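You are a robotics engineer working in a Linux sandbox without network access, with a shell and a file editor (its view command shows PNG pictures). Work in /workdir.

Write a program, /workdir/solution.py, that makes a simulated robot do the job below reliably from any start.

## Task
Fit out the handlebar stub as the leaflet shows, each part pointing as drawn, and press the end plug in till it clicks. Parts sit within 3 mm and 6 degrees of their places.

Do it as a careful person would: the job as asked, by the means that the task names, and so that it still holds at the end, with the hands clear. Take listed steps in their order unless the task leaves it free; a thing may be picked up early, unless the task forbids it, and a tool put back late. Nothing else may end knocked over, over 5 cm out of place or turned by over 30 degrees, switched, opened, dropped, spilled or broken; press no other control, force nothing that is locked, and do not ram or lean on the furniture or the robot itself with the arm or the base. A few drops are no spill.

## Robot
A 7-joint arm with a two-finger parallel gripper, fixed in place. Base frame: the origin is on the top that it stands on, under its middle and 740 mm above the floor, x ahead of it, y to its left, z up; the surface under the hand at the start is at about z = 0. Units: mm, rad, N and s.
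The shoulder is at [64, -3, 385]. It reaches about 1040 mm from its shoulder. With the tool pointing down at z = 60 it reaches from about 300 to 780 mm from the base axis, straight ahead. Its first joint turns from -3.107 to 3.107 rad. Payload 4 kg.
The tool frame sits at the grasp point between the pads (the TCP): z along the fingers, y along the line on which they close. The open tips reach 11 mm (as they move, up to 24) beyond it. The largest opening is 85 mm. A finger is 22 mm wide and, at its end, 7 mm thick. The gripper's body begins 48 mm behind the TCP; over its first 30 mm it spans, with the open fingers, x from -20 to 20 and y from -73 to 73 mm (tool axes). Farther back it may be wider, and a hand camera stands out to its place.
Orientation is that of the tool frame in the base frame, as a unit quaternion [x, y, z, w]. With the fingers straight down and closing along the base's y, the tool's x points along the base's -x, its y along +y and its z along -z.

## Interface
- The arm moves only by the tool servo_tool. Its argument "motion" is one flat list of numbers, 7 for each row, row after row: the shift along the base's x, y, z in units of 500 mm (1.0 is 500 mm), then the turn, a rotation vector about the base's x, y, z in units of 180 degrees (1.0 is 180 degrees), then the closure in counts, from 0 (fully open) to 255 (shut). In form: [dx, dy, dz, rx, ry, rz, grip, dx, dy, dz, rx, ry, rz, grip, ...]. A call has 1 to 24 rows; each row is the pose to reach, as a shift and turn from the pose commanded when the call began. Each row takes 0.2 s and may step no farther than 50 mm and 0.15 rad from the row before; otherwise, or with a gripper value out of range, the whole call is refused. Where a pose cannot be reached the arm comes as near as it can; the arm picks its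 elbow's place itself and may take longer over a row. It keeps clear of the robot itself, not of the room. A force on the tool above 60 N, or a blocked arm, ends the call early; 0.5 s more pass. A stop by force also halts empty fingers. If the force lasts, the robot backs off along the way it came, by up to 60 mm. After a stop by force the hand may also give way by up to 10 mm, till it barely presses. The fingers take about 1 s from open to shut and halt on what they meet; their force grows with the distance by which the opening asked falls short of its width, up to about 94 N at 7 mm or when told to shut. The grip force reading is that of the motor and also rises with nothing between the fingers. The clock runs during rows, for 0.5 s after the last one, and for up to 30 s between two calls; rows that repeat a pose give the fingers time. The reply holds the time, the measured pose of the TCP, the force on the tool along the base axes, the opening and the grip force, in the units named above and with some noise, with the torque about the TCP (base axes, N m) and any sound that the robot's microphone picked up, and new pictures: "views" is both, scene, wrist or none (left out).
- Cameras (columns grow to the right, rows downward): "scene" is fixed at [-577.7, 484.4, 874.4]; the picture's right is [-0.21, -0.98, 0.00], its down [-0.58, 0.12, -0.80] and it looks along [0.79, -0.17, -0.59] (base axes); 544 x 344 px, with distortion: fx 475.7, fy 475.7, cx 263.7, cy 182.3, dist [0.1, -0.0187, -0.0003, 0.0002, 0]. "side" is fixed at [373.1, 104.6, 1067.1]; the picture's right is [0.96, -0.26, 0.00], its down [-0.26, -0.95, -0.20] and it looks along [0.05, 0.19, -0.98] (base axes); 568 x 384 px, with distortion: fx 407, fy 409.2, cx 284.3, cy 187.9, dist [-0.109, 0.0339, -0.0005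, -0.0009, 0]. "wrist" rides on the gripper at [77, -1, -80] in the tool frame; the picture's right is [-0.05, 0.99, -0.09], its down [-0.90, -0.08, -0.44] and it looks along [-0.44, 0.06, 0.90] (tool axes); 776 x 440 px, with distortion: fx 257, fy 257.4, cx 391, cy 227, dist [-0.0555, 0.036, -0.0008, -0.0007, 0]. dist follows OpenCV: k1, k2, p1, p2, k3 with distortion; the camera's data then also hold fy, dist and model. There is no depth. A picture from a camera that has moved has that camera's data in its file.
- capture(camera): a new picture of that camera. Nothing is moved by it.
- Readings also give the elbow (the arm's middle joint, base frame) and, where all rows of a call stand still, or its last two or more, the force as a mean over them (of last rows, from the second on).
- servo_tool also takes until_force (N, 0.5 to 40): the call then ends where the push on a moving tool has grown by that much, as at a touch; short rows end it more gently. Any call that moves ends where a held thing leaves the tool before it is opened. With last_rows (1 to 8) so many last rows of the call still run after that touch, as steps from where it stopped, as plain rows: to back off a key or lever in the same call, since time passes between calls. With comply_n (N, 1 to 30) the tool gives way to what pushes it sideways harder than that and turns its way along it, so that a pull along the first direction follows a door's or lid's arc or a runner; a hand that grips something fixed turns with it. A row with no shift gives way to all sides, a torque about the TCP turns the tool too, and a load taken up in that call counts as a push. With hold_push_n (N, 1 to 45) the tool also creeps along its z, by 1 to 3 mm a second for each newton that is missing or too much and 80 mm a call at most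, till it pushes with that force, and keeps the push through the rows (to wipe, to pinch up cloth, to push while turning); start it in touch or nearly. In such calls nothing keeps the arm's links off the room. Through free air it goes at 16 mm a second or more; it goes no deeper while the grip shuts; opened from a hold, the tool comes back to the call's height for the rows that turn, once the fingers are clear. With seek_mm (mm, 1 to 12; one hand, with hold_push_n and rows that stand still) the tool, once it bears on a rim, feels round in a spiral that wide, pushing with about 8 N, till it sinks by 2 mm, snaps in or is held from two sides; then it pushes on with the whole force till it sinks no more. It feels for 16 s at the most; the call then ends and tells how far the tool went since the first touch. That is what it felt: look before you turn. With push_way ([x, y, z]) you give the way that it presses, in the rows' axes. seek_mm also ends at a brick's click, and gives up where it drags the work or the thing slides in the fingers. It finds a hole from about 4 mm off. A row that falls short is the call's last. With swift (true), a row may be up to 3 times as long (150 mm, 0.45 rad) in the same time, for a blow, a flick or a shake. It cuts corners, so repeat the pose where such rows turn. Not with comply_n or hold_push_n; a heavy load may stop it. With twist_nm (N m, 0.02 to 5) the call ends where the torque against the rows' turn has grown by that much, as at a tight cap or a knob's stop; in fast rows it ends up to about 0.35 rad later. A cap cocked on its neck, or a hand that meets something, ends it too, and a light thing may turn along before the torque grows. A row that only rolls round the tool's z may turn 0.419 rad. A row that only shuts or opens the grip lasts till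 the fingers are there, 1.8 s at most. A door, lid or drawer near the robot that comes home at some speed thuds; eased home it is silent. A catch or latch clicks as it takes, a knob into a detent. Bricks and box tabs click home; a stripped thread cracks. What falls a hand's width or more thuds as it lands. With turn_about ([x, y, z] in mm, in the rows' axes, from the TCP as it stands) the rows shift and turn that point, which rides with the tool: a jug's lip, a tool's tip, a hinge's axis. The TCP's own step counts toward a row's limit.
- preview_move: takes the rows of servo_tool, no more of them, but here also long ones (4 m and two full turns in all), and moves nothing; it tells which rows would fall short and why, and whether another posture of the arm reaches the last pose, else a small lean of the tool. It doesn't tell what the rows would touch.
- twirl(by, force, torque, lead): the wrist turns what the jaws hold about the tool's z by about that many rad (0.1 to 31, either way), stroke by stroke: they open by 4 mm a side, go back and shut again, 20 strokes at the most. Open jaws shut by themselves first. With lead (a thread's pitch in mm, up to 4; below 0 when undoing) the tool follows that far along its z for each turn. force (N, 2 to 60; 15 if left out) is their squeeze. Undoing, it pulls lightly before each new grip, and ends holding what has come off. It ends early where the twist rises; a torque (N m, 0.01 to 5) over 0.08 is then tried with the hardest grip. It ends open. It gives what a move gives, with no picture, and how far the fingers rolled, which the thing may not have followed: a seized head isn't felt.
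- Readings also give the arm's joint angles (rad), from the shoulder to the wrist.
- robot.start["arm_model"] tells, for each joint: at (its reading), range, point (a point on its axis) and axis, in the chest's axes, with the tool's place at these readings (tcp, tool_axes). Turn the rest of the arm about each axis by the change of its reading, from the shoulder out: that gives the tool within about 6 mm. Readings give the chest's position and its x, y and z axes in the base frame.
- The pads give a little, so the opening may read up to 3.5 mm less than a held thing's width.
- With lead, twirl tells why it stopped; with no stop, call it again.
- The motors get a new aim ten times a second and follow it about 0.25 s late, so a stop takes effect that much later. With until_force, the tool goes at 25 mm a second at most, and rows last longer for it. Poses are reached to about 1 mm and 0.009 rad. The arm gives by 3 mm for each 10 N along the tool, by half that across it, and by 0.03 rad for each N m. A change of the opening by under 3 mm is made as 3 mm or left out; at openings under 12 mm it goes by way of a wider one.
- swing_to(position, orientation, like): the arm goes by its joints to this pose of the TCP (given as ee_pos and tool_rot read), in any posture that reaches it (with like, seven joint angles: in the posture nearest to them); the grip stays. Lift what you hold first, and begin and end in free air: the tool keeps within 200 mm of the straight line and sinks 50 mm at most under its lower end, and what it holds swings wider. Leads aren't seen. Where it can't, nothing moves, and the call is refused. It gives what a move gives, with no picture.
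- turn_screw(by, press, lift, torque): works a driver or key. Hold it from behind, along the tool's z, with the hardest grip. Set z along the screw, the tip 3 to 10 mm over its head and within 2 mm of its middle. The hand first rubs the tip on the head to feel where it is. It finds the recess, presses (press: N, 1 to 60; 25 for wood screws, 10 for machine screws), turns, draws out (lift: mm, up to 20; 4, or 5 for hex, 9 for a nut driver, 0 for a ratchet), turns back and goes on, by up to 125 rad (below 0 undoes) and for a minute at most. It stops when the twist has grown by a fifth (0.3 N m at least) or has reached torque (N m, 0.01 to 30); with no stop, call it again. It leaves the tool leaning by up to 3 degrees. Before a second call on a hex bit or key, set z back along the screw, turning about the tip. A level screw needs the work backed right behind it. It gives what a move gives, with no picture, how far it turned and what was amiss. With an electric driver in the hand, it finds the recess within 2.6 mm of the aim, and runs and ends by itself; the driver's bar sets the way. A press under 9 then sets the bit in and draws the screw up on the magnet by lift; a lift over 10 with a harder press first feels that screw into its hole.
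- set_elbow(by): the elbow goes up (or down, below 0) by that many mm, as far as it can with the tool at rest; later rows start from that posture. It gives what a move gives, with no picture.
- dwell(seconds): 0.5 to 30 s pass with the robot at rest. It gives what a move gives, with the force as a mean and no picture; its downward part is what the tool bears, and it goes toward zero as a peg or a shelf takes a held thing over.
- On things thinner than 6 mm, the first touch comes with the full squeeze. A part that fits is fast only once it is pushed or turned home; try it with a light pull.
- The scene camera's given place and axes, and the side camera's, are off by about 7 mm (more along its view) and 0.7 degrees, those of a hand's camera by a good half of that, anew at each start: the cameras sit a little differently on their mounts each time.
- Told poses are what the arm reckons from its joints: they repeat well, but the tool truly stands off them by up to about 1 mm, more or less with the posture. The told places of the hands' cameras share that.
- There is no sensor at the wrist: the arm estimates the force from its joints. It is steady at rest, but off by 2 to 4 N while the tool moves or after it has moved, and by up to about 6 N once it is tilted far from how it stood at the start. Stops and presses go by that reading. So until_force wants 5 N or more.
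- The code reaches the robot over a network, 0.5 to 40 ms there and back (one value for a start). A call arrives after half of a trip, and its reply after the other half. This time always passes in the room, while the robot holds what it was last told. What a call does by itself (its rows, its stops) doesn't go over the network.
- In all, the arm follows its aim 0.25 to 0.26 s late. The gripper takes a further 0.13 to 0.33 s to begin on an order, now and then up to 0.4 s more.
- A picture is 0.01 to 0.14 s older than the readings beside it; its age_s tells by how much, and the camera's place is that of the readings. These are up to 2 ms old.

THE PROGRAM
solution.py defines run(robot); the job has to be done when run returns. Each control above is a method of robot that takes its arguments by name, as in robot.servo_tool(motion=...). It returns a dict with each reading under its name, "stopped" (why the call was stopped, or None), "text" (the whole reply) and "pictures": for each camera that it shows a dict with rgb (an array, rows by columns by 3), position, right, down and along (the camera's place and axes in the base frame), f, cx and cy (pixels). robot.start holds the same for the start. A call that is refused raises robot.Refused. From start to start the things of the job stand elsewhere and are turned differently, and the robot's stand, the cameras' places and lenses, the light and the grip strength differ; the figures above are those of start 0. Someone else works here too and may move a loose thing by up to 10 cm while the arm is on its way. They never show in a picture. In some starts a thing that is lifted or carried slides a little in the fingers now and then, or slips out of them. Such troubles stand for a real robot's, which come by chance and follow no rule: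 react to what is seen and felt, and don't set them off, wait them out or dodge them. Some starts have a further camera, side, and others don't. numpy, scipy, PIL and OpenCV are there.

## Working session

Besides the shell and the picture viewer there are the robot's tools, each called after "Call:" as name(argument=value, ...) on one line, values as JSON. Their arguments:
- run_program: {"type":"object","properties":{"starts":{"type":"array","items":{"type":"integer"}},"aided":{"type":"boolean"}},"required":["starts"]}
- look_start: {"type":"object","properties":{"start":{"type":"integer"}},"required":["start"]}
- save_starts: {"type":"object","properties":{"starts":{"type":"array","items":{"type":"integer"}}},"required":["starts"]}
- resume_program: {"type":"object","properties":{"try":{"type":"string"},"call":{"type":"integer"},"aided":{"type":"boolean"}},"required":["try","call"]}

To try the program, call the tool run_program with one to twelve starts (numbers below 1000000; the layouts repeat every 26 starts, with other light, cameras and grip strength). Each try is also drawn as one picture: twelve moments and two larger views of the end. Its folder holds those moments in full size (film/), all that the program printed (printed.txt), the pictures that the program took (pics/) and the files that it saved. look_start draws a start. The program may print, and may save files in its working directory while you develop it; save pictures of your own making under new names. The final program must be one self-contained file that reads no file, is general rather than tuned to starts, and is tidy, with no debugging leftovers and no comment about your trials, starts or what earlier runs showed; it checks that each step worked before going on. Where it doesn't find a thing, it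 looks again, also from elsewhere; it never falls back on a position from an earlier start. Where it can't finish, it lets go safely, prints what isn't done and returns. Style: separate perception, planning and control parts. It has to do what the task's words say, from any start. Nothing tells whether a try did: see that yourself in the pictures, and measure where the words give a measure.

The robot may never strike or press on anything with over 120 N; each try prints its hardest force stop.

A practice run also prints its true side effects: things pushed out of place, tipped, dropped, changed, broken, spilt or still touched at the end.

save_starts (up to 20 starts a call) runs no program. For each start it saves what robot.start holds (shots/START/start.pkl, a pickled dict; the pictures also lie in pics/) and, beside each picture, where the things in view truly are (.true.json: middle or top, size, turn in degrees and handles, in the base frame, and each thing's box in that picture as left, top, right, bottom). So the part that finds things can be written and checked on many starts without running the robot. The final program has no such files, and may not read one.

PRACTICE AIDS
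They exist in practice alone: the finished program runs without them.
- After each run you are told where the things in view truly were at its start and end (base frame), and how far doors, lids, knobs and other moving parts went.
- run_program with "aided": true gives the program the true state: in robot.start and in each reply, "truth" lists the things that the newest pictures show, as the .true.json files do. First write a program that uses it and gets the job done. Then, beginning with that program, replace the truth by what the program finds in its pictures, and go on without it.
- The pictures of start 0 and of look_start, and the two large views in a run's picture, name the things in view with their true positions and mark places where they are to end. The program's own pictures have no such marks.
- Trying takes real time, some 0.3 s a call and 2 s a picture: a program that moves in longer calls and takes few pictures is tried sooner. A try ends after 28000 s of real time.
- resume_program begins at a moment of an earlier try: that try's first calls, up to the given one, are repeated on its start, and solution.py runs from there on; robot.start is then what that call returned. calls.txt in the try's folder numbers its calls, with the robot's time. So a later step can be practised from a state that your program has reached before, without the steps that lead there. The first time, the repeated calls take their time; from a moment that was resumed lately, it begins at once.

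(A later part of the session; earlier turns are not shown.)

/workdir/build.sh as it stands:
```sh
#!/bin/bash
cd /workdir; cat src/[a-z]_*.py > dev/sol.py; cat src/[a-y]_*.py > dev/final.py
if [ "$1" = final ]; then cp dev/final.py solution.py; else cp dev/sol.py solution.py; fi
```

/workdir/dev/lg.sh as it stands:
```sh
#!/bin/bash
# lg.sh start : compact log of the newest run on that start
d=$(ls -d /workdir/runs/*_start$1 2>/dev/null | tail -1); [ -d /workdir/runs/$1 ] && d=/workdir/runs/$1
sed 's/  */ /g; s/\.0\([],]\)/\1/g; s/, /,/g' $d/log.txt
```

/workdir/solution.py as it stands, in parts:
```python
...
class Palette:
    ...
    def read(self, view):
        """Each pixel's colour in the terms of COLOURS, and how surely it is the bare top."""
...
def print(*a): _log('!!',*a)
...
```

View /workdir/runs/068_start59/film.png

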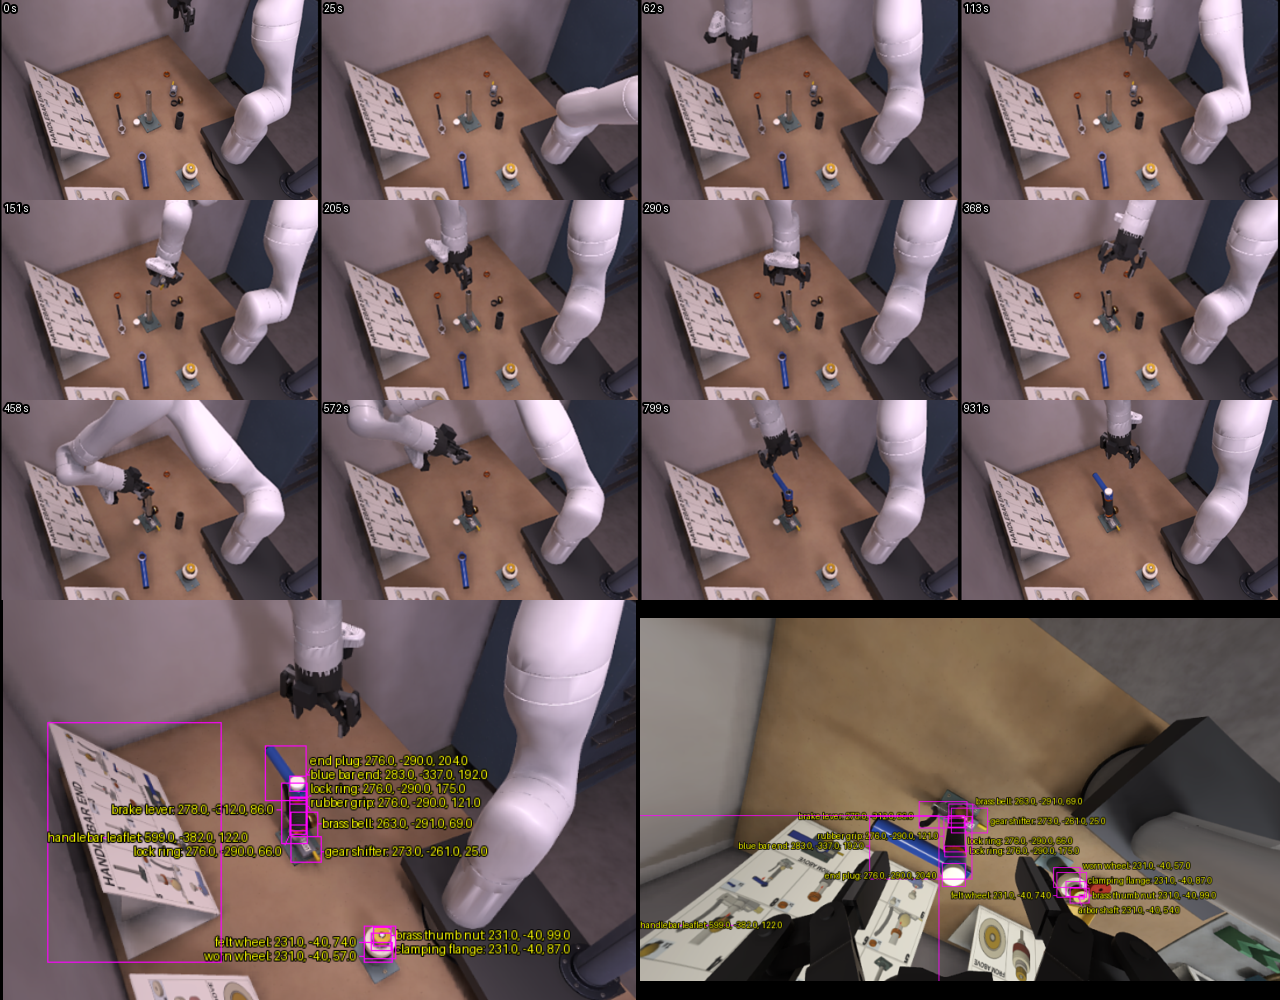

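```bash
cd /workdir; ./build.sh final; python - <<'E'
import ast,re,collections
s=open('solution.py').read(); t=ast.parse(s)
words=collections.Counter(re.findall(r'\w+',s))
defs=[n.name for n in ast.walk(t) if isinstance(n,(ast.FunctionDef,ast.ClassDef))]
defs+=[n.id for n in ast.walk(t) if isinstance(n,ast.Name) and isinstance(n.ctx,ast.Store)]
defs+=[n.attr for n in ast.walk(t) if isinstance(n,ast.Attribute) and isinstance(n.ctx,ast.Store)]
defs+=[a.asname or a.name for n in ast.walk(t) if isinstance(n,(ast.Import,ast.ImportFrom)) for a in n.names]
print('unused',sorted({d for d in defs if words[d]==1}))
for f in ast.walk(t):
    if isinstance(f,ast.FunctionDef):
        st={n.id for n in ast.walk(f) if isinstance(n,ast.Name) and isinstance(n.ctx,ast.Store)}|{a.arg for a in f.args.args}
        ld={n.id for n in ast.walk(f) if isinstance(n,ast.Name) and isinstance(n.ctx,ast.Load)}
        if st-ld-{'_','self'}: print(f.name,st-ld-{'_','self'})
L=s.split('\n'); print(len(L),[(i+1,len(l)) for i,l in enumerate(L) if len(l)>115])
print([l for l in L if re.search(r'truth|open\(|pickle|trial|start \d|debug|TODO',l)])
E
cat src/d_find* src/e_relief*
```

```text
unused ['__call__', '__matmul__']
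waists {'up'}
own_edges {'eye'}
2647 [(1021, 116), (1802, 116)]
[]


# =============================================================================
# Perception: finding things by their colours
# =============================================================================

ALL_YAWS = np.arange(0, 360, 15) * DEG


def spot_stub_feet(views):
    """Places where a teal plate stands out from a warmer top, the likeliest first."""
    pitch = 6.0
    span = np.arange(-840, 841, pitch)
    places = lattice(span, span, [3.0])[:, :, 0]
    offsets = lattice(*[np.arange(-15, 16) * pitch] * 2)
    radius = np.linalg.norm(offsets, axis=2)
    sector = np.floor(np.arctan2(offsets[..., 1], offsets[..., 0]) / (np.pi / 3)) % 6
    masks = [radius < 38] + [(radius > 64) & (radius < 90) & (sector == k) for k in range(6)]
    total, count = 0, 0.3
    for view in views:
        pixels = view.project(places)
        red, green, blue = np.moveaxis(np.log(sample(view.tone, pixels) + 8), 2, 0)
        teal = np.clip(green - red - 2 * np.maximum(blue - green - 0.2, 0), -0.3, 0.4)
        means = [cv2.filter2D(teal, -1, (m / m.sum()).astype(np.float32)) for m in masks]
        seen = view.contains(pixels, 8)
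        total += seen * np.tanh(np.maximum(means[0] - np.sort(means[1:], 0)[-2], 0) / 0.2)
        count += seen
    score = total / count * (np.abs(np.linalg.norm(places, axis=2) - 540) < 280)
    peaks = (score == ndimage.maximum_filter(score, 25)) & (score > 0.12)
    return places[peaks][np.argsort(-score[peaks])]


def tints(tone):
    logs = np.log(tone + 8)
    return np.stack([logs[..., 0] - logs[..., 1], logs[..., 2] - logs[..., 1], logs.max(-1)], -1)


class Palette:
    """How the hand's camera sees the top and white paper, and so all other colours."""

    def __init__(self, views, stub_foot):
        around = stub_foot + np.vstack([circle_samples(r, 0, 5)[:, :3] for r in (75, 100, 125)])
        self.top = np.median(np.vstack([tints(sample(v.tone, v.project(around[v.shows(around)])))
                                        for v in views]), 0)
        others = np.vstack([tints(v.tone[::4, ::4]).reshape(-1, 3) for v in views])
        others = others[(np.linalg.norm((others - self.top)[:, :2], axis=1) > 0.1)
                        & (others[:, 2] < np.log(250))]
        self.white = np.median(others[others[:, 2] > np.percentile(others[:, 2], 75)], 0)

    @lru_cache(12)
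    def read(self, view):
        """Each pixel's colour in the terms of COLOURS, and how surely it is the bare top."""
        colour = tints(view.tone)
        unlike = cv2.GaussianBlur(colour - self.top, (0, 0), 0.8)[..., :2] / np.float32((0.07, 0.1))
        bare = 1 / (1 + (unlike ** 2).sum(2) ** 3)
        weight = bare * (colour[..., 2] > self.top[2] - 0.9)
        light, amount = (cv2.blur(cv2.blur(layer, (61, 61)), (61, 61))
                         for layer in (weight * colour[..., 2], weight))
        colour[..., :2] -= self.white[:2]
        colour[..., 2] = np.maximum(colour[..., 2] - (light + 0.01 * self.top[2]) / (amount + 0.01), -1.5)
        return colour, bare / (1 + ((colour[..., 2] + 0.13) / 0.45) ** 8)

    def bulk(self, view, width):
        """The pixels of things that are wider than this in every way."""
        radius = width / 2 * view.focus[0] / max(view.pose.p[2], 100)
        covered = np.uint8(cv2.blur(self.read(view)[1], (9, 9)) < 0.7)
        depth = cv2.distanceTransform(covered, cv2.DIST_L2, 5)
        return cv2.distanceTransform(np.uint8(depth < radius), cv2.DIST_L2, 5) < radius + 2

    @lru_cache(40)
    def evidence(self, view, name):
        """Per pixel: 1 where it has the named colour, -1 where it is the bare top.
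        A vivid colour may be any amount more vivid; steel and white may mirror the top."""
        colour, bare = self.read(view)
        usual, spread = np.float32(COLOURS[name])
        if np.hypot(*usual[:2]) > 0.5:
            vividness = np.maximum(colour[..., :2] @ usual[:2] / (usual[:2] @ usual[:2]), 1)
            colour = colour / vividness[..., None] ** np.float32((0.5, 1, 0))
        likeness = np.minimum(2 * np.exp(-0.5 * (((colour - usual) / spread) ** 2).sum(2)), 1)
        return (1 - bare) * (1.3 * likeness - 0.3) - bare * (0.3 if name in ("steel", "white") else 1)


class Search:
    """Looks for one shape in some views, beside bodies that are known. If it stands
    alone on the top, these and all bulky things are left out of the pictures."""

    def __init__(self, shape, scale, views, palette, known=(), alone=True):
        self.shape, self.scale, self.views, self.known = shape, scale, views, known
        width = np.ptp(shape.corners, axis=0).min() + 40
        self.open = [np.float32(~(view.mask(known) | palette.bulk(view, width) if alone else view.mask([])))
                     for view in views]
        self.evidence = [{name: palette.evidence(view, name) * unmasked for name in shape.paint}
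                         for view, unmasked in zip(views, self.open)]

    def seeds(self, places, allowed, count):
        """Those of a grid of places round which the shape's colours gather most."""
        seen = sum(sample(o, v.project(places)) for v, o in zip(self.views, self.open))
        pitch, score = places[1, 0, 0] - places[0, 0, 0], 1.0 * (allowed & (seen > 1.5))
        for name in self.shape.paint:
            total = sum(sample(e[name], v.project(places)) for v, e in zip(self.views, self.evidence))
            score *= 0.01 + ndimage.gaussian_filter(np.maximum(total / (seen + len(self.views) / 2), 0), 12 / pitch)
        peaks = (score == ndimage.maximum_filter(score, round(40 / pitch))) & (score > score.max() / 5)
        return places[peaks][np.argsort(-score[peaks])[:count]]

    def weigh(self, turns, middles, stride):
        """The colours' evidence for each place of the middle and each turn."""
        total, centre = np.zeros((len(middles), len(turns))), middles.mean(0)
        for view, evidence in zip(self.views, self.evidence):
            shifts = np.float32(view.project(middles) - view.project(centre))
            for name, (points, normals) in self.shape.paint.items():
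                facing = np.float32(unit(view.pose.p - centre) @ turns @ normals[::stride].T)
                arms = (points[::stride] - self.shape.middle) * self.scale
                pixels = np.float32(view.project(centre + arms @ turns.transpose(0, 2, 1)))
                for k, shown in enumerate(facing > 0.05):
                    found = sample(evidence[name], pixels[k, shown] + shifts[:, None])
                    total[:, k] += found @ facing[k, shown]
        return total

    def weighed_bodies(self, seed, level, rests, stride):
        """Bodies that lie on the top near a seed, each after its colours' evidence."""
        reach = 4 * round(np.clip(np.ptp(self.shape.corners, axis=0).max() / 9, 3, 12))
        span, found = np.arange(-reach, reach + 1, 4), []
        for rest in rests:
            turns = np.array([turn(Z * yaw) @ rest for yaw in ALL_YAWS])
            height = level + 0.3 + self.shape.standing_height(rest[2]) * self.scale
            middles = lattice(seed[0] + span, seed[1] + span, [height]).reshape(-1, 3)
            total = self.weigh(turns, middles, stride)
            best = total.max(0)
            for k in np.flatnonzero(best >= ndimage.maximum_filter(best, 7, mode="wrap")):
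                origin = middles[total[:, k].argmax()] - turns[k] @ self.shape.middle * self.scale
                found.append((best[k], Body(self.shape, Pose(turns[k], origin), self.scale)))
        return sorted(found, key=lambda guess: -guess[0])

    def guesses(self, seeds, level, rests, count, stride=1):
        """Up to so many bodies on the top near each seed, where the colours speak for them."""
        found = [guess for seed in seeds for guess in self.weighed_bodies(seed, level, rests, stride)[:count]]
        most = max((total for total, _ in found), default=0)
        return [body for total, body in found if total > 0.45 * abs(most)]

    def colour_share(self, body):
        """How much of what the views show of the body has its colours."""
        total, bound = 0, 3
        for view, evidence, unmasked in zip(self.views, self.evidence, self.open):
            eye = unit(view.pose.p - body.middle) @ body.pose.R
            for name, (points, normals) in self.shape.paint.items():
                points = body.point(points)
                weights = np.maximum(normals @ eye, 0) * view.shows(points, self.known)
                total += sample(evidence[name], view.project(points)) @ weights
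                bound += sample(unmasked, view.project(points)) @ weights
        return total / bound

    def merit(self, body):
        """How well colours and edges bear the body out, from 0 to 1."""
        return np.sqrt(max(self.colour_share(body), 0) * support(body, self.views, self.known))

    def best(self, bodies, least):
        """The body of the highest merit, or None if that is too low."""
        merits = [self.merit(body) for body in bodies]
        return bodies[np.argmax(merits)] if max(merits, default=0) > least else None


class Relief:
    """A height map round the stub. Room is free where the bare top was seen through it."""

    PITCH, LAYER, SLOPE = 6, 10, 3

    def __init__(self, stub_foot):
        span = np.arange(-540, 541, self.PITCH)
        self.cells = lattice(span, span, np.arange(0, 300, self.LAYER)) + stub_foot
        self.places = self.cells[:, :, 0]
        self.free = np.zeros(self.cells.shape[:3], bool)
        self.nearby = np.linalg.norm(self.places - stub_foot, axis=2) < 430

    def carve(self, view, palette):
        bare = ndimage.binary_opening((palette.read(view)[1] > 0.5) & ~view.mask([]), iterations=2)
        patches = ndimage.label(bare)[0]
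        bare &= np.bincount(patches.ravel())[patches] > 2500
        unknown = ~self.free[:, :, 0]
        self.free[unknown] |= sample(np.float32(bare), view.project(self.cells[unknown])) > 0.9

    def index(self, points):
        steps = np.rint((points[..., :2] - self.places[0, 0, :2]) / self.PITCH).astype(int)
        return tuple(np.moveaxis(np.clip(steps, 0, len(self.places) - 1), -1, 0))

    def depth_in(self, region):
        return ndimage.distance_transform_edt(region, self.PITCH)

    @property
    def top(self):
        """Where the top is, with the small things that stand on it."""
        return self.depth_in(self.depth_in(~self.free[:, :, 0]) < 75) > 75

    def heights(self, bodies):
        """How high all but the given bodies may rise. Large things nearby slope away
        like the leaflet; farther off they may be walls."""
        clear = ndimage.minimum_filter1d(self.free, 5, origin=-2, mode="nearest")
        heights = np.where(clear.any(2), clear.argmax(2) * self.LAYER, 600.0) * ~self.free[:, :, 0]
        ramp = 12 + self.SLOPE * self.depth_in(~self.top)
        heights = np.where(~self.top & self.nearby, np.minimum(heights, ramp), heights)
        others = np.ones(heights.shape, bool)
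        for body in bodies:
            others[self.index(body.skin)] = False
        heights[self.depth_in(others) < 13] = 0
        heights *= ndimage.binary_opening(heights > 0, np.ones((4, 4)))
        return np.where(heights > 0, heights + self.places[0, 0, 2], -np.inf)
```

Call:
run_program(starts=[60,61,62,63])

```text
start 60: the program ran to its end; ended at 1200 s after 510 calls; force stops 0; side effects: none; picture: runs/069_start60/film.png
truly, at the start (base frame, mm): gear shifter middle [571.0, 126.0, 6.0], turned -112.0 degrees; brake lever middle [515.0, 429.0, 53.0], turned 165.0 degrees; brass bell middle [673.0, 349.0, 19.0], turned -68.0 degrees; lock ring middle [409.0, 79.0, 4.0], turned 85.0 degrees; rubber grip middle [394.0, 207.0, 48.0], turned -64.0 degrees; lock ring middle [598.0, 257.0, 4.0], turned 67.0 degrees; blue bar end middle [344.0, 353.0, 11.0], turned -85.0 degrees; end plug middle [697.0, 160.0, 11.0], turned 95.0 degrees; brass thumb nut middle [178.0, 266.0, 102.0], turned -1.0 degrees; clamping flange middle [178.0, 266.0, 90.0], turned -1.0 degrees; felt wheel middle [178.0, 266.0, 78.0], turned -1.0 degrees; worn wheel middle [178.0, 266.0, 61.0], turned -1.0 degrees; arbor shaft middle [178.0, 266.0, 58.0], turned -1.0 degrees
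truly, at the end (base frame, mm): gear shifter middle [439.0, 271.0, 29.0], turned -1.0 degrees; brake lever middle [489.0, 270.0, 90.0], turned -2.0 degrees; brass bell middle [467.0, 258.0, 73.0], turned -2.0 degrees; lock ring middle [468.0, 271.0, 70.0], turned 39.0 degrees; rubber grip middle [468.0, 271.0, 124.0], turned -12.0 degrees; lock ring middle [468.0, 271.0, 178.0], turned -159.0 degrees; blue bar end middle [515.0, 270.0, 195.0], turned 0.0 degrees; end plug middle [468.0, 271.0, 207.0], turned -25.0 degrees; brass thumb nut middle [178.0, 266.0, 102.0], turned -1.0 degrees; clamping flange middle [178.0, 266.0, 90.0], turned -1.0 degrees; felt wheel middle [178.0, 266.0, 78.0], turned -1.0 degrees; worn wheel middle [178.0, 266.0, 61.0], turned -1.0 degrees; handlebar leaflet middle [641.0, 576.0, 132.0], turned -3.0 degrees
Step 1, gear shifter: things aren't where they were.
Step 5, rubber grip: it stuck on the tube.
Step 5, rubber grip: it stuck on the tube.
Step 5, rubber grip: it slipped out of the fingers.
Step 6, lock ring: it slid in the fingers.
All parts are fitted and the plug has clicked.

start 61: the program ran to its end; ended at 3427 s after 1460 calls; force stops 0; side effects: none; picture: runs/069_start61/film.png
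truly, at the start (base frame, mm): gear shifter middle [670.0, 9.0, -2.0], turned -61.0 degrees; brake lever middle [633.0, 224.0, 40.0], turned 163.0 degrees; brass bell middle [593.0, 85.0, 10.0], turned 94.0 degrees; lock ring middle [805.0, 149.0, -4.0], turned 159.0 degrees; rubber grip middle [436.0, 208.0, 36.0], turned 177.0 degrees; lock ring middle [375.0, 252.0, -4.0], turned -128.0 degrees; blue bar end middle [497.0, 290.0, 3.0], turned 49.0 degrees; end plug middle [377.0, 116.0, 2.0], turned -33.0 degrees
truly, at the end (base frame, mm): gear shifter middle [466.0, 184.0, 19.0], turned -1.0 degrees; brake lever middle [513.0, 183.0, 74.0], turned 0.0 degrees; brass bell middle [492.0, 171.0, 59.0], turned -3.0 degrees; lock ring middle [492.0, 183.0, 57.0], turned 2.0 degrees; rubber grip middle [678.0, 99.0, 36.0], turned 164.0 degrees; lock ring middle [374.0, 253.0, -4.0], turned -128.0 degrees; blue bar end middle [498.0, 291.0, 3.0], turned 50.0 degrees; end plug middle [570.0, 45.0, 2.0], turned 114.0 degrees
Step 5, rubber grip: it doesn't stay round when it is taken by its wall.
Step 5, rubber grip: it didn't go onto the tube.
Step 5, rubber grip: it doesn't stay round when it is taken by its wall.
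Step 5, rubber grip: it slipped out of the fingers.
Step 5, rubber grip: it slipped out of the fingers.
Step 5, rubber grip: it slipped out of the fingers.
Step 5, rubber grip: it slipped out of the fingers.
Step 5, rubber grip: it slipped out of the fingers.
Step 5, rubber grip: it didn't go onto the tube.
Step 5, rubber grip: it doesn't stay round when it is taken by its wall.
Step 5, rubber grip: it slipped out of the fingers.
Step 5, rubber grip: it isn't in the fingers as it was taken.
Step 5, rubber grip: it didn't go onto the tube.
Step 5, rubber grip: it doesn't stay round when it is taken by its wall.
Step 5, rubber grip: it didn't go onto the tube.
Step 5, rubber grip: it slipped out of the fingers.
Step 5, rubber grip: it doesn't stay round when it is taken by its wall.
Step 5, rubber grip: it isn't in the fingers as it was taken.
Step 5, rubber grip: it slid in the fingers.
Step 5, rubber grip: it isn't in the fingers as it was taken.
Step 5, rubber grip: it slid in the fingers.
Step 5, rubber grip: it isn't in the fingers as it was taken.
Step 5, rubber grip: it slipped out of the fingers.
Step 5, rubber grip: it isn't in the fingers as it was taken.
Step 5, rubber grip: it didn't go onto the tube.
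Step 5, rubber grip: it doesn't stay round when it is taken by its wall.
Step 5, rubber grip: it didn't go onto the tube.
Step 5, rubber grip: it doesn't stay round when it is taken by its wall.
Step 5, rubber grip: it isn't in the fingers as it was taken.
Step 5, rubber grip: it slipped out of the fingers.
Step 5, rubber grip: it didn't go onto the tube.
Step 5, rubber grip: it doesn't stay round when it is taken by its wall.
Stopped: too many tries failed.
Not done: the rubber grip isn't fitted; the lock ring isn't fitted; the bar end isn't fitted; the end plug isn't fitted.

start 62: the program ran to its end; ended at 1715 s after 736 calls; force stops 0; side effects: none; picture: runs/069_start62/film.png
truly, at the start (base frame, mm): gear shifter middle [393.0, 158.0, 3.0], turned 2.0 degrees; brake lever middle [206.0, 405.0, 48.0], turned 97.0 degrees; brass bell middle [670.0, 459.0, 15.0], turned -60.0 degrees; lock ring middle [376.0, 457.0, 1.0], turned -9.0 degrees; rubber grip middle [318.0, 259.0, 44.0], turned -92.0 degrees; lock ring middle [491.0, 414.0, 1.0], turned -39.0 degrees; blue bar end middle [704.0, 301.0, 7.0], turned -62.0 degrees; end plug middle [331.0, 184.0, 7.0], turned 73.0 degrees; brass thumb nut middle [116.0, 271.0, 101.0], turned 4.0 degrees; clamping flange middle [116.0, 271.0, 89.0], turned 4.0 degrees; felt wheel middle [116.0, 271.0, 76.0], turned 4.0 degrees; worn wheel middle [116.0, 271.0, 59.0], turned 4.0 degrees; arbor shaft middle [116.0, 271.0, 56.0], turned 4.0 degrees
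truly, at the end (base frame, mm): gear shifter middle [376.0, 300.0, 25.0], turned 5.0 degrees; brake lever middle [425.0, 303.0, 85.0], turned 4.0 degrees; brass bell middle [405.0, 289.0, 68.0], turned 4.0 degrees; lock ring middle [404.0, 302.0, 65.0], turned -124.0 degrees; rubber grip middle [404.0, 302.0, 118.0], turned 164.0 degrees; lock ring middle [404.0, 302.0, 171.0], turned -94.0 degrees; blue bar end middle [450.0, 305.0, 188.0], turned 3.0 degrees; end plug middle [404.0, 302.0, 200.0], turned 77.0 degrees; brass thumb nut middle [116.0, 271.0, 101.0], turned 4.0 degrees; clamping flange middle [116.0, 271.0, 89.0], turned 4.0 degrees; felt wheel middle [116.0, 271.0, 76.0], turned 4.0 degrees; worn wheel middle [116.0, 271.0, 59.0], turned 4.0 degrees; handlebar leaflet middle [496.0, 610.0, 127.0], turned 3.0 degrees; arbor shaft middle [116.0, 271.0, 56.0], turned 4.0 degrees
Step 3, bell: it slid in the fingers.
Step 4, lock ring: it slipped out of the fingers.
Step 5, rubber grip: it stuck on the tube.
Step 5, rubber grip: it stuck on the tube.
Step 5, rubber grip: it slipped out of the fingers.
Step 5, rubber grip: it didn't go onto the tube.
Step 5, rubber grip: it stuck on the tube.
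Step 5, rubber grip: it stuck on the tube.
Step 5, rubber grip: it slipped out of the fingers.
All parts are fitted and the plug has clicked.

start 63: the program ran to its end; ended at 952 s after 392 calls; force stops 0; side effects: none; picture: runs/069_start63/film.png
truly, at the start (base frame, mm): gear shifter middle [536.0, -404.0, -2.0], turned -155.0 degrees; brake lever middle [453.0, -377.0, 42.0], turned -108.0 degrees; brass bell middle [295.0, -349.0, 10.0], turned -104.0 degrees; lock ring middle [500.0, -277.0, -4.0], turned 73.0 degrees; rubber grip middle [573.0, -249.0, 37.0], turned -144.0 degrees; lock ring middle [457.0, -85.0, -4.0], turned -51.0 degrees; blue bar end middle [220.0, -165.0, 2.0], turned -54.0 degrees; end plug middle [346.0, -246.0, 2.0], turned -97.0 degrees; brass thumb nut middle [202.0, 25.0, 107.0], turned -52.0 degrees; clamping flange middle [202.0, 25.0, 93.0], turned -52.0 degrees; felt wheel middle [202.0, 25.0, 79.0], turned -52.0 degrees; arbor leaflet middle [378.0, 316.0, 115.0], turned -52.0 degrees; worn wheel middle [202.0, 25.0, 60.0], turned -52.0 degrees; arbor shaft middle [202.0, 25.0, 57.0], turned -52.0 degrees; handlebar leaflet middle [701.0, -117.0, 115.0], turned -52.0 degrees
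truly, at the end (base frame, mm): gear shifter middle [372.0, -175.0, 19.0], turned -52.0 degrees; brake lever middle [401.0, -213.0, 76.0], turned -52.0 degrees; brass bell middle [379.0, -204.0, 60.0], turned -53.0 degrees; lock ring middle [389.0, -197.0, 58.0], turned -144.0 degrees; rubber grip middle [389.0, -197.0, 108.0], turned 89.0 degrees; lock ring middle [389.0, -197.0, 159.0], turned -28.0 degrees; blue bar end middle [416.0, -231.0, 175.0], turned -52.0 degrees; end plug middle [389.0, -197.0, 186.0], turned 46.0 degrees; brass thumb nut middle [202.0, 25.0, 107.0], turned -52.0 degrees; clamping flange middle [202.0, 25.0, 93.0], turned -52.0 degrees; felt wheel middle [202.0, 25.0, 79.0], turned -52.0 degrees; worn wheel middle [202.0, 25.0, 60.0], turned -52.0 degrees; arbor shaft middle [202.0, 25.0, 57.0], turned -52.0 degrees; handlebar leaflet middle [701.0, -117.0, 115.0], turned -52.0 degrees
Step 5, rubber grip: it doesn't stay round when it is taken by its wall.
All parts are fitted and the plug has clicked.
```

Call:
run_program(starts=[64,65,66,67])

```text
start 64: the program ran to its end; ended at 1112 s after 452 calls; force stops 0; side effects: none; picture: runs/070_start64/film.png
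truly, at the start (base frame, mm): gear shifter middle [615.0, 605.0, 1.0], turned 19.0 degrees; brake lever middle [448.0, 388.0, 50.0], turned -21.0 degrees; brass bell middle [571.0, 503.0, 15.0], turned -42.0 degrees; lock ring middle [506.0, 677.0, -1.0], turned -19.0 degrees; rubber grip middle [260.0, 515.0, 45.0], turned 11.0 degrees; lock ring middle [359.0, 598.0, -1.0], turned -178.0 degrees; blue bar end middle [288.0, 331.0, 6.0], turned -41.0 degrees; end plug middle [563.0, 371.0, 6.0], turned 165.0 degrees; brass thumb nut middle [203.0, 289.0, 113.0], turned 43.0 degrees; clamping flange middle [203.0, 289.0, 99.0], turned 43.0 degrees; felt wheel middle [203.0, 289.0, 85.0], turned 43.0 degrees
truly, at the end (base frame, mm): gear shifter middle [388.0, 472.0, 25.0], turned 43.0 degrees; brake lever middle [426.0, 508.0, 89.0], turned 44.0 degrees; brass bell middle [419.0, 483.0, 71.0], turned 42.0 degrees; lock ring middle [410.0, 493.0, 68.0], turned 72.0 degrees; rubber grip middle [410.0, 493.0, 125.0], turned -56.0 degrees; lock ring middle [410.0, 493.0, 182.0], turned -121.0 degrees; blue bar end middle [446.0, 527.0, 200.0], turned 43.0 degrees; end plug middle [410.0, 493.0, 212.0], turned 104.0 degrees; brass thumb nut middle [203.0, 289.0, 113.0], turned 43.0 degrees; clamping flange middle [203.0, 289.0, 99.0], turned 43.0 degrees; felt wheel middle [203.0, 289.0, 85.0], turned 43.0 degrees; worn wheel middle [203.0, 289.0, 65.0], turned 43.0 degrees; arbor shaft middle [203.0, 289.0, 62.0], turned 43.0 degrees
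Step 1, gear shifter: things aren't where they were.
Step 6, lock ring: it slid in the fingers.
Step 7, bar end: it slipped out of the fingers.
All parts are fitted and the plug has clicked.

start 65: the program ran to its end; ended at 1377 s after 573 calls; force stops 0; side effects: none; picture: runs/070_start65/film.png
truly, at the start (base frame, mm): gear shifter middle [132.0, 612.0, 4.0], turned 49.0 degrees; brake lever middle [229.0, 676.0, 49.0], turned -97.0 degrees; brass bell middle [394.0, 768.0, 16.0], turned -150.0 degrees; lock ring middle [295.0, 631.0, 2.0], turned -68.0 degrees; rubber grip middle [32.0, 465.0, 45.0], turned 85.0 degrees; lock ring middle [469.0, 638.0, 2.0], turned -146.0 degrees; blue bar end middle [262.0, 419.0, 8.0], turned -42.0 degrees; end plug middle [219.0, 385.0, 8.0], turned 141.0 degrees
truly, at the end (base frame, mm): gear shifter middle [182.0, 538.0, 26.0], turned 45.0 degrees; brake lever middle [217.0, 572.0, 86.0], turned 44.0 degrees; brass bell middle [211.0, 549.0, 69.0], turned 46.0 degrees; lock ring middle [202.0, 558.0, 66.0], turned -67.0 degrees; rubber grip middle [202.0, 558.0, 119.0], turned 36.0 degrees; lock ring middle [202.0, 558.0, 172.0], turned -46.0 degrees; blue bar end middle [234.0, 590.0, 189.0], turned 45.0 degrees; end plug middle [202.0, 558.0, 201.0], turned 126.0 degrees; brass thumb nut middle [1.0, 348.0, 105.0], turned 44.0 degrees; clamping flange middle [1.0, 348.0, 92.0], turned 44.0 degrees; felt wheel middle [1.0, 348.0, 79.0], turned 44.0 degrees; worn wheel middle [1.0, 348.0, 61.0], turned 44.0 degrees; arbor shaft middle [1.0, 348.0, 58.0], turned 44.0 degrees; handlebar leaflet middle [79.0, 869.0, 129.0], turned 44.0 degrees
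Step 3, bell: it slipped out of the fingers.
Step 4, lock ring: it slipped out of the fingers.
Step 7, bar end: it slipped out of the fingers.
All parts are fitted and the plug has clicked.

start 66: the program ran to its end; ended at 2512 s after 949 calls; force stops 0; side effects: none; picture: runs/070_start66/film.png
truly, at the start (base frame, mm): gear shifter middle [711.0, 252.0, -2.0], turned -36.0 degrees; brake lever middle [326.0, 179.0, 41.0], turned 43.0 degrees; brass bell middle [502.0, 109.0, 10.0], turned 97.0 degrees; lock ring middle [444.0, 334.0, -3.0], turned -94.0 degrees; rubber grip middle [518.0, 180.0, 36.0], turned 146.0 degrees; lock ring middle [493.0, 341.0, -3.0], turned 126.0 degrees; blue bar end middle [556.0, -13.0, 3.0], turned 12.0 degrees; end plug middle [619.0, 287.0, 3.0], turned 110.0 degrees; brass thumb nut middle [166.0, 198.0, 100.0], turned 2.0 degrees; clamping flange middle [166.0, 198.0, 87.0], turned 2.0 degrees; felt wheel middle [166.0, 198.0, 74.0], turned 2.0 degrees; worn wheel middle [166.0, 198.0, 56.0], turned 2.0 degrees; arbor shaft middle [166.0, 198.0, 53.0], turned 2.0 degrees; handlebar leaflet middle [535.0, 524.0, 134.0], turned 1.0 degrees
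truly, at the end (base frame, mm): gear shifter middle [429.0, 219.0, 19.0], turned 2.0 degrees; brake lever middle [475.0, 221.0, 75.0], turned 3.0 degrees; brass bell middle [456.0, 208.0, 59.0], turned 0.0 degrees; lock ring middle [456.0, 220.0, 57.0], turned 76.0 degrees; rubber grip middle [456.0, 220.0, 106.0], turned 136.0 degrees; lock ring middle [456.0, 220.0, 155.0], turned 160.0 degrees; blue bar end middle [498.0, 222.0, 171.0], turned 3.0 degrees; end plug middle [456.0, 220.0, 182.0], turned -171.0 degrees; brass thumb nut middle [166.0, 198.0, 100.0], turned 2.0 degrees; clamping flange middle [166.0, 198.0, 87.0], turned 2.0 degrees; felt wheel middle [166.0, 198.0, 74.0], turned 2.0 degrees; worn wheel middle [166.0, 198.0, 56.0], turned 2.0 degrees; handlebar leaflet middle [535.0, 524.0, 134.0], turned 1.0 degrees
Step 2, brake lever: it slipped out of the fingers.
Step 3, bell: it slipped out of the fingers.
Step 3, bell: things aren't where they were.
Step 3, bell: the fingers didn't get hold of it.
Step 3, bell: the fingers didn't get hold of it.
Step 3, bell: the fingers didn't get hold of it.
Step 3, bell: things aren't where they were.
Step 3, bell: it slipped out of the fingers.
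Step 3, bell: things aren't where they were.
Step 3, bell: it slipped out of the fingers.
Step 3, bell: the fingers didn't get hold of it.
Step 3, bell: the fingers didn't get hold of it.
Step 3, bell: things aren't where they were.
Step 3, bell: it slid in the fingers.
Step 4, lock ring: it didn't go onto the tube.
Step 5, rubber grip: it doesn't stay round when it is taken by its wall.
Step 5, rubber grip: things aren't where they were.
Step 5, rubber grip: it didn't go onto the tube.
Step 5, rubber grip: it doesn't stay round when it is taken by its wall.
All parts are fitted and the plug has clicked.

start 67: the program ran to its end; ended at 1565 s after 492 calls; force stops 0; side effects: none; picture: runs/070_start67/film.png
truly, at the start (base frame, mm): gear shifter middle [740.0, -262.0, 0.0], turned -13.0 degrees; brake lever middle [498.0, 96.0, 44.0], turned -103.0 degrees; brass bell middle [558.0, -203.0, 12.0], turned 30.0 degrees; lock ring middle [464.0, -229.0, -2.0], turned -38.0 degrees; rubber grip middle [392.0, 112.0, 39.0], turned -58.0 degrees; lock ring middle [376.0, -281.0, -2.0], turned 78.0 degrees; blue bar end middle [411.0, -53.0, 4.0], turned 36.0 degrees; end plug middle [614.0, -112.0, 4.0], turned -92.0 degrees
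truly, at the end (base frame, mm): gear shifter middle [740.0, -262.0, 0.0], turned -13.0 degrees; brake lever middle [498.0, 96.0, 44.0], turned -103.0 degrees; brass bell middle [558.0, -203.0, 12.0], turned 30.0 degrees; lock ring middle [464.0, -229.0, -2.0], turned -38.0 degrees; rubber grip middle [392.0, 112.0, 39.0], turned -58.0 degrees; lock ring middle [376.0, -281.0, -2.0], turned 78.0 degrees; blue bar end middle [411.0, -53.0, 4.0], turned 36.0 degrees; end plug middle [614.0, -112.0, 4.0], turned -92.0 degrees; handlebar leaflet middle [793.0, -11.0, 123.0], turned -47.0 degrees
Step 1, gear shifter: things aren't where they were.
Step 1, gear shifter: things aren't where they were.
Step 1, gear shifter: things aren't where they were.
Step 1, gear shifter: things aren't where they were.
Step 1, gear shifter: things aren't where they were.
Step 1, gear shifter: things aren't where they were.
Step 1, gear shifter: things aren't where they were.
Step 1, gear shifter: things aren't where they were.
Step 1, gear shifter: it wasn't found.
Step 1, gear shifter: it wasn't found.
Step 1, gear shifter: it wasn't found.
Stopped: too many tries failed.
Not done: the gear shifter isn't fitted; the brake lever isn't fitted; the bell isn't fitted; the lock ring isn't fitted; the rubber grip isn't fitted; the lock ring isn't fitted; the bar end isn't fitted; the end plug isn't fitted.
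```

```bash
cd /workdir; cp solution.py dev/final_v1.py; ./build.sh; cat dev/pics.py; head -30 runs/070_start67/calls.txt | cut -c1-150; ls runs/070_start67/pics | wc -l
```

```text
"""pics.py run n1 n2 ... : montage of the wrist pictures of these calls (cropped unless FULL)"""
from rp import *
import os
rec=[r for r in pickle.load(open(rundir(sys.argv[1])+'/rec.pkl','rb')) if not isinstance(r[2],str)]
ims=[]
for n in map(int,sys.argv[2:]):
    while 'wrist' not in rec[n][2]['pictures']: n-=1
    im=full(rec[n][2])['pictures']['wrist']['rgb']; im=(255*(im/255.)**float(os.environ.get('G',0.6))).astype(np.uint8)
    im=cv2.resize(im,(582,330)) if os.environ.get('FULL') else cv2.resize(im[130:390,270:530],(440,440),interpolation=cv2.INTER_CUBIC)
    cv2.putText(im,str(n),(4,16),0,0.6,(255,255,0),2); ims.append(im)
show('a.jpg',mont(ims,3 if os.environ.get('FULL') else min(4,len(ims))))
1 1.3 s servo_tool
2 4.8 s swing_to
3 8.2 s swing_to
4 11.7 s swing_to
5 15.1 s swing_to
6 18.6 s swing_to
7 19.3 s servo_tool
8 21.5 s swing_to
9 23.7 s swing_to
10 24.4 s servo_tool
11 29.0 s servo_tool
12 31.1 s swing_to
13 33.3 s swing_to
14 34.0 s servo_tool
15 36.1 s swing_to
16 36.8 s servo_tool
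17 39.4 s swing_to
18 40.1 s servo_tool
19 43.6 s swing_to
20 44.3 s servo_tool
21 46.3 s swing_to
22 47.0 s servo_tool
23 49.0 s swing_to
24 49.7 s servo_tool
25 53.1 s swing_to
26 53.9 s servo_tool
27 56.6 s swing_to
28 57.3 s servo_tool
29 59.2 s swing_to
30 59.9 s servo_tool
272
```

Call:
run_program(starts=[61,67,62,66], aided=true)

```text
start 61: the program ran to its end; ended at 2613 s after 1008 calls; force stops 0; side effects: none; picture: runs/071_start61/film.png
truly, at the start (base frame, mm): gear shifter middle [670.0, 9.0, -2.0], turned -61.0 degrees; brake lever middle [633.0, 224.0, 40.0], turned 163.0 degrees; brass bell middle [593.0, 85.0, 10.0], turned 94.0 degrees; lock ring middle [805.0, 149.0, -4.0], turned 159.0 degrees; rubber grip middle [436.0, 208.0, 36.0], turned 177.0 degrees; lock ring middle [375.0, 252.0, -4.0], turned -128.0 degrees; blue bar end middle [497.0, 290.0, 3.0], turned 49.0 degrees; end plug middle [377.0, 116.0, 2.0], turned -33.0 degrees
truly, at the end (base frame, mm): gear shifter middle [466.0, 183.0, 19.0], turned 0.0 degrees; brake lever middle [511.0, 183.0, 74.0], turned 0.0 degrees; brass bell middle [491.0, 172.0, 58.0], turned -4.0 degrees; lock ring middle [492.0, 183.0, 56.0], turned -4.0 degrees; rubber grip middle [492.0, 183.0, 104.0], turned -107.0 degrees; lock ring middle [492.0, 183.0, 153.0], turned -137.0 degrees; blue bar end middle [534.0, 183.0, 169.0], turned 0.0 degrees; end plug middle [492.0, 183.0, 179.0], turned -61.0 degrees; brass thumb nut middle [202.0, 177.0, 100.0], turned -1.0 degrees; clamping flange middle [202.0, 177.0, 87.0], turned -1.0 degrees; felt wheel middle [202.0, 177.0, 74.0], turned -1.0 degrees; worn wheel middle [202.0, 177.0, 56.0], turned -1.0 degrees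; arbor shaft middle [202.0, 177.0, 53.0], turned -1.0 degrees

start 67: the program ran to its end; ended at 2573 s after 1041 calls; force stops 0; side effects: none; picture: runs/071_start67/film.png
truly, at the start (base frame, mm): gear shifter middle [740.0, -262.0, 0.0], turned -13.0 degrees; brake lever middle [498.0, 96.0, 44.0], turned -103.0 degrees; brass bell middle [558.0, -203.0, 12.0], turned 30.0 degrees; lock ring middle [464.0, -229.0, -2.0], turned -38.0 degrees; rubber grip middle [392.0, 112.0, 39.0], turned -58.0 degrees; lock ring middle [376.0, -281.0, -2.0], turned 78.0 degrees; blue bar end middle [411.0, -53.0, 4.0], turned 36.0 degrees; end plug middle [614.0, -112.0, 4.0], turned -92.0 degrees
truly, at the end (base frame, mm): gear shifter middle [748.0, -336.0, 0.0], turned 12.0 degrees; brake lever middle [498.0, 96.0, 44.0], turned -103.0 degrees; brass bell middle [558.0, -203.0, 12.0], turned 30.0 degrees; lock ring middle [464.0, -229.0, -2.0], turned -38.0 degrees; rubber grip middle [392.0, 112.0, 39.0], turned -58.0 degrees; lock ring middle [376.0, -281.0, -2.0], turned 78.0 degrees; blue bar end middle [411.0, -53.0, 4.0], turned 36.0 degrees; end plug middle [614.0, -112.0, 4.0], turned -92.0 degrees; handlebar leaflet middle [793.0, -11.0, 123.0], turned -47.0 degrees

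start 62: the program ran to its end; ended at 1832 s after 720 calls; force stops 0; side effects: none; picture: runs/071_start62/film.png
truly, at the start (base frame, mm): gear shifter middle [393.0, 158.0, 3.0], turned 2.0 degrees; brake lever middle [206.0, 405.0, 48.0], turned 97.0 degrees; brass bell middle [670.0, 459.0, 15.0], turned -60.0 degrees; lock ring middle [376.0, 457.0, 1.0], turned -9.0 degrees; rubber grip middle [318.0, 259.0, 44.0], turned -92.0 degrees; lock ring middle [491.0, 414.0, 1.0], turned -39.0 degrees; blue bar end middle [704.0, 301.0, 7.0], turned -62.0 degrees; end plug middle [331.0, 184.0, 7.0], turned 73.0 degrees; brass thumb nut middle [116.0, 271.0, 101.0], turned 4.0 degrees; clamping flange middle [116.0, 271.0, 89.0], turned 4.0 degrees; felt wheel middle [116.0, 271.0, 76.0], turned 4.0 degrees; worn wheel middle [116.0, 271.0, 59.0], turned 4.0 degrees; arbor shaft middle [116.0, 271.0, 56.0], turned 4.0 degrees
truly, at the end (base frame, mm): gear shifter middle [376.0, 300.0, 25.0], turned 5.0 degrees; brake lever middle [425.0, 303.0, 85.0], turned 4.0 degrees; brass bell middle [405.0, 289.0, 68.0], turned 5.0 degrees; lock ring middle [404.0, 302.0, 171.0], turned 24.0 degrees; rubber grip middle [404.0, 302.0, 118.0], turned 93.0 degrees; lock ring middle [404.0, 302.0, 65.0], turned 100.0 degrees; blue bar end middle [450.0, 305.0, 188.0], turned 3.0 degrees; end plug middle [404.0, 302.0, 200.0], turned 83.0 degrees; brass thumb nut middle [116.0, 271.0, 101.0], turned 4.0 degrees; clamping flange middle [116.0, 271.0, 89.0], turned 4.0 degrees; felt wheel middle [116.0, 271.0, 76.0], turned 4.0 degrees; worn wheel middle [116.0, 271.0, 59.0], turned 4.0 degrees; handlebar leaflet middle [496.0, 610.0, 127.0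], turned 3.0 degrees; arbor shaft middle [116.0, 271.0, 56.0], turned 4.0 degrees

start 66: the program ran to its end; ended at 1406 s after 559 calls; force stops 0; side effects: none; picture: runs/071_start66/film.png
truly, at the start (base frame, mm): gear shifter middle [711.0, 252.0, -2.0], turned -36.0 degrees; brake lever middle [326.0, 179.0, 41.0], turned 43.0 degrees; brass bell middle [502.0, 109.0, 10.0], turned 97.0 degrees; lock ring middle [444.0, 334.0, -3.0], turned -94.0 degrees; rubber grip middle [518.0, 180.0, 36.0], turned 146.0 degrees; lock ring middle [493.0, 341.0, -3.0], turned 126.0 degrees; blue bar end middle [556.0, -13.0, 3.0], turned 12.0 degrees; end plug middle [619.0, 287.0, 3.0], turned 110.0 degrees; brass thumb nut middle [166.0, 198.0, 100.0], turned 2.0 degrees; clamping flange middle [166.0, 198.0, 87.0], turned 2.0 degrees; felt wheel middle [166.0, 198.0, 74.0], turned 2.0 degrees; worn wheel middle [166.0, 198.0, 56.0], turned 2.0 degrees; arbor shaft middle [166.0, 198.0, 53.0], turned 2.0 degrees; handlebar leaflet middle [535.0, 524.0, 134.0], turned 1.0 degrees
truly, at the end (base frame, mm): gear shifter middle [429.0, 219.0, 19.0], turned 3.0 degrees; brake lever middle [475.0, 221.0, 75.0], turned 2.0 degrees; brass bell middle [456.0, 208.0, 59.0], turned 3.0 degrees; lock ring middle [456.0, 220.0, 57.0], turned -169.0 degrees; rubber grip middle [456.0, 220.0, 106.0], turned 137.0 degrees; lock ring middle [456.0, 220.0, 156.0], turned 138.0 degrees; blue bar end middle [498.0, 222.0, 171.0], turned 3.0 degrees; end plug middle [456.0, 220.0, 182.0], turned -172.0 degrees; brass thumb nut middle [166.0, 198.0, 100.0], turned 2.0 degrees; clamping flange middle [166.0, 198.0, 87.0], turned 2.0 degrees; felt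 wheel middle [166.0, 198.0, 74.0], turned 2.0 degrees; worn wheel middle [166.0, 198.0, 56.0], turned 2.0 degrees; handlebar leaflet middle [535.0, 524.0, 134.0], turned 1.0 degrees
```

```bash
cd /workdir; python dev/sm.py 071_ | cut -c1-700; dev/lg.sh 071_start67 | grep -v "^ #" | head -34 | cut -c1-200; cd dev; FULL=1 python pics.py 071_start67 7 14 16 18 20 22 24 26 28
```

```text
071_start61 grip DRAG 0, shifter:25, lever:-10, bell:45, thud, !the hand didn't, !slipped out, plug DRAG 0, bell>tip, !things aren't where, NOPLAN, NOPLAN, !the hand has, bell>tip, !things aren't where, bell>tip, !the fingers didn't, bell>tip, !the fingers didn't, bell>tip, !the fingers didn't, bell>tip, !the fingers didn't, bell>tip, !the fingers didn't, bell>tip, !the fingers didn't, bell>tip, !the fingers didn't, bell>tip, !the fingers didn't, bell>tip, !the fingers didn't, bell>tip, !the fingers didn't, bell>tip, !slid in, bell:-20, ring:45, !slipped out, STRAIGHTEN, bell:-20, ring:45, grip:tip, !doesn't stay, grip:0, !things aren't where, grip:0, thud, !slipped out, none, grip>tip, grip
071_start62 shifter:45, lever:0, bell:30, !didn't go, bell:45, ring:45, grip:tip, ring:0, end:0, plug:0, thud, !slipped out, plug>tip, !the fingers didn't, plug>tip, plug>tip, thud, !slipped out, plug>tip, plug:0, thud, !slipped out, plug>tip, plug>tip, plug:0, snap, !All parts are, MB 596 cpu 216 | shifter -0.0/0.8(0.1)/0.65 lever 0.1/-0.6(-0.3)/0.54 bell 0.0/-0.1(-0.8)/0.62 ring 0.1/0.0/0.77 grip 0.0/-0.0/0.76 end 1.2/-0.9(0.4)/0.72 plug 0.6/-0.0/0.81
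071_start66 shifter:25, lever:0, !slipped out, lever>tip, lever:5, bell DRAG 0, bell:-15, !slid in, STRAIGHTEN, NOPLAN, STRAIGHTEN, NOPLAN, ring:40, STRAIGHTEN, NOPLAN, STRAIGHTEN, NOPLAN, grip:tip, !doesn't stay, STRAIGHTEN, NOPLAN, grip:0, !didn't go, STRAIGHTEN, bell:30, grip:tip, !doesn't stay, grip:0, ring:0, end:0, plug:0, snap, !All parts are, MB 540 cpu 243 | shifter 0.1/1.3(0.9)/0.55 lever 0.0/-0.8(-0.2)/0.51 bell 0.0/1.2(0.8)/0.59 ring 0.0/-0.0/0.68 grip 0.0/0.0/0.63 end 0.3/0.2(-0.2)/0.67 plug 0.6/-0.0/0.74
071_start67 shifter:25, !things aren't where, shifter:25, !things aren't where, none, none, shifter:25, !things aren't where, shifter:25, !things aren't where, none, none, shifter:25, !things aren't where, shifter:25, !things aren't where, shifter:25, !things aren't where, shifter:25, !things aren't where, shifter:25, !things aren't where, shifter:25, !things aren't where, shifter:25, !things aren't where, shifter:25, !things aren't where, shifter:25, !things aren't where, shifter:25, !things aren't where, shifter:25, !things aren't where, shifter:25, !things aren't where, shifter:25, !things aren't where, shifter:25, !things aren't where, shifter:25, !things aren't where, shifter:25, !thing
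 locate bar end [373,-79.2,-24.6] yaw 36.0 up [0,-0,1] 0.45 3.0s | err [-0.1,2.3,-16.7] yaw -0.0 tilt 0/1
 locate lock ring [372.2,-281.7,-24.6] yaw 90.2 up [-0,0,1] 0.6 1.3s | err [-3.8,-0.7,-17.6] yaw 0.0 tilt 0/0
 locate lock ring [461.5,-229.2,-24.6] yaw 105.2 up [0,-0,1] 0.57 0.8s | err [-2.5,-0.2,-17.6] yaw 0.0 tilt 0/0
 locate rubber grip [390.6,112.3,-24.6] yaw 114.8 up [0,0,1] 0.57 3.2s | err [-1.4,0.3,-16.3] yaw 0.0 tilt 0/0
 locate gear shifter [765.5,-271.8,-24.6] yaw -14.5 up [-0,0,1] 0.34 9.7s | err [-2.4,-4.3,-17.7] yaw -1.5 tilt 0/0
 locate bell [550,-192.2,-24.6] yaw 29.6 up [0,-0,1] 0.41 7.0s | err [-0.5,-0.7,-17.2] yaw -0.4 tilt 0/0
 locate end plug [612.1,-112.4,-10.4] yaw 120.0 up [0,-0,1] 0.62 0.8s | err [-1.9,-0.4,-17.4] yaw 0.0 tilt 0/0
 locate brake lever [502.4,115.6,-24.6] yaw -103.3 up [-0,-0,1] 0.37 14.9s | err [2.5,0.2,-16.6] yaw -0.3 tilt 0/0
scene [477.7,-127.9,-27.8] yaw -47.1 up [0,0,1] 0.99 top 176.6 mount [1.9,4.7,12.9] 46s
PLAN gear shifter stub [((-34,0,7),25,180,0) open 49 n2 c0.91 at [769,-272,-28] tilt 0] [((-34,0,7),25,180,0) open 40 n2 c0.20 at [478,-128,-6] tilt 0] 2.4s
 follow top gear shifter d [8,-1.2,0.3] rot [-0,-0,0.8] sup 0.25>0.52 | err [8.9,-5.9,-20.7] yaw 0.3 tilt 0/0
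!! Step 1,gear shifter: things aren't where they were.
PLAN gear shifter stub [((-34,0,7),25,180,0) open 49 n2 c0.88 at [777,-273,-28] tilt 0] [((-34,0,7),25,180,0) open 40 n2 c0.20 at [478,-128,-6] tilt 0] 2.2s
 follow top gear shifter d [1.1,-0.4,0] rot [0,0,0.1] sup 0.53>0.58 | err [10,-6.3,-20.6] yaw 0.4 tilt 0/0
 follow top gear shifter LOST d [0,0,0] rot [0,0,0] sup 0.15>0.15 | err [10,-6.3,-20.6] yaw 0.4 tilt 0/0
 forget gear shifter
!! Step 1,gear shifter: things aren't where they were.
 locate bar end None None 8.4s 
 locate lock ring [368.1,-281.7,-27.9] yaw 75.0 up [-0,0,1] 0.6 0.3s | err [-7.9,-0.7,-21] yaw 0.0 tilt 0/0
 locate lock ring [456.6,-227.9,-27.9] yaw 72.8 up [-0,0,1] 0.56 0.2s | err [-7.4,1.1,-21] yaw 0.0 tilt 0/0
 locate gear shifter [765.6,-269.4,-27.9] yaw -14.2 up [-0,-0,1] 0.54 1.1s | err [-2.3,-2,-21] yaw -1.2 tilt 0/0
 locate bell [548.8,-190.7,-27.9] yaw 30.1 up [0,-0,1] 0.49 0.7s | err [-1.6,0.9,-20.4] yaw 0.1 tilt 0/0
 locate end plug [610.1,-110.5,-13.7] yaw -105.0 up [0,-0,1] 0.59 0.3s | err [-3.9,1.5,-20.7] yaw 0.0 tilt 0/0
 locate brake lever None None 7.7s 
PLAN gear shifter stub [((-34,0,7),25,180,0) open 49 n2 c1.11 at [766,-269,-28] tilt 0] [((-34,0,7),25,180,0) open 40 n2 c0.20 at [478,-128,-6] tilt 0] 2.2s
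 follow top gear shifter d [13.1,-3.7,0.1] rot [0,0,1.9] sup 0.13>0.55 | err [10.7,-6.4,-20.9] yaw 0.6 tilt 0/0
!! Step 1,gear shifter: things aren't where they were.
PLAN gear shifter stub [((-34,0,7),25,180,0) open 49 n2 c0.86 at [779,-273,-28] tilt 0] [((-34,0,7),25,180,0) open 40 n2 c0.20 at [478,-128,-6] tilt 0] 2.2s
 follow top gear shifter d [-0.3,0.2,0] rot [0,0,-0.1] sup 0.55>0.56 | err [10.4,-6.1,-20.9] yaw 0.5 tilt 0/0
 follow top gear shifter d [3.6,-0.8,0.2] rot [-0,-0,1.1] sup 0.14>0.28 | err [13.9,-7.3,-20.7] yaw 1.6 tilt 0/0
 follow top gear shifter LOST d [0,0,0] rot [0,0,0] sup 0.02>0.02 | err [5.9,66.7,-20.7] yaw -23.4 tilt 0/0
 forget gear shifter
!! Step 1,gear shifter: things aren't where they were.
 locate bar end None None 8.9s 
```

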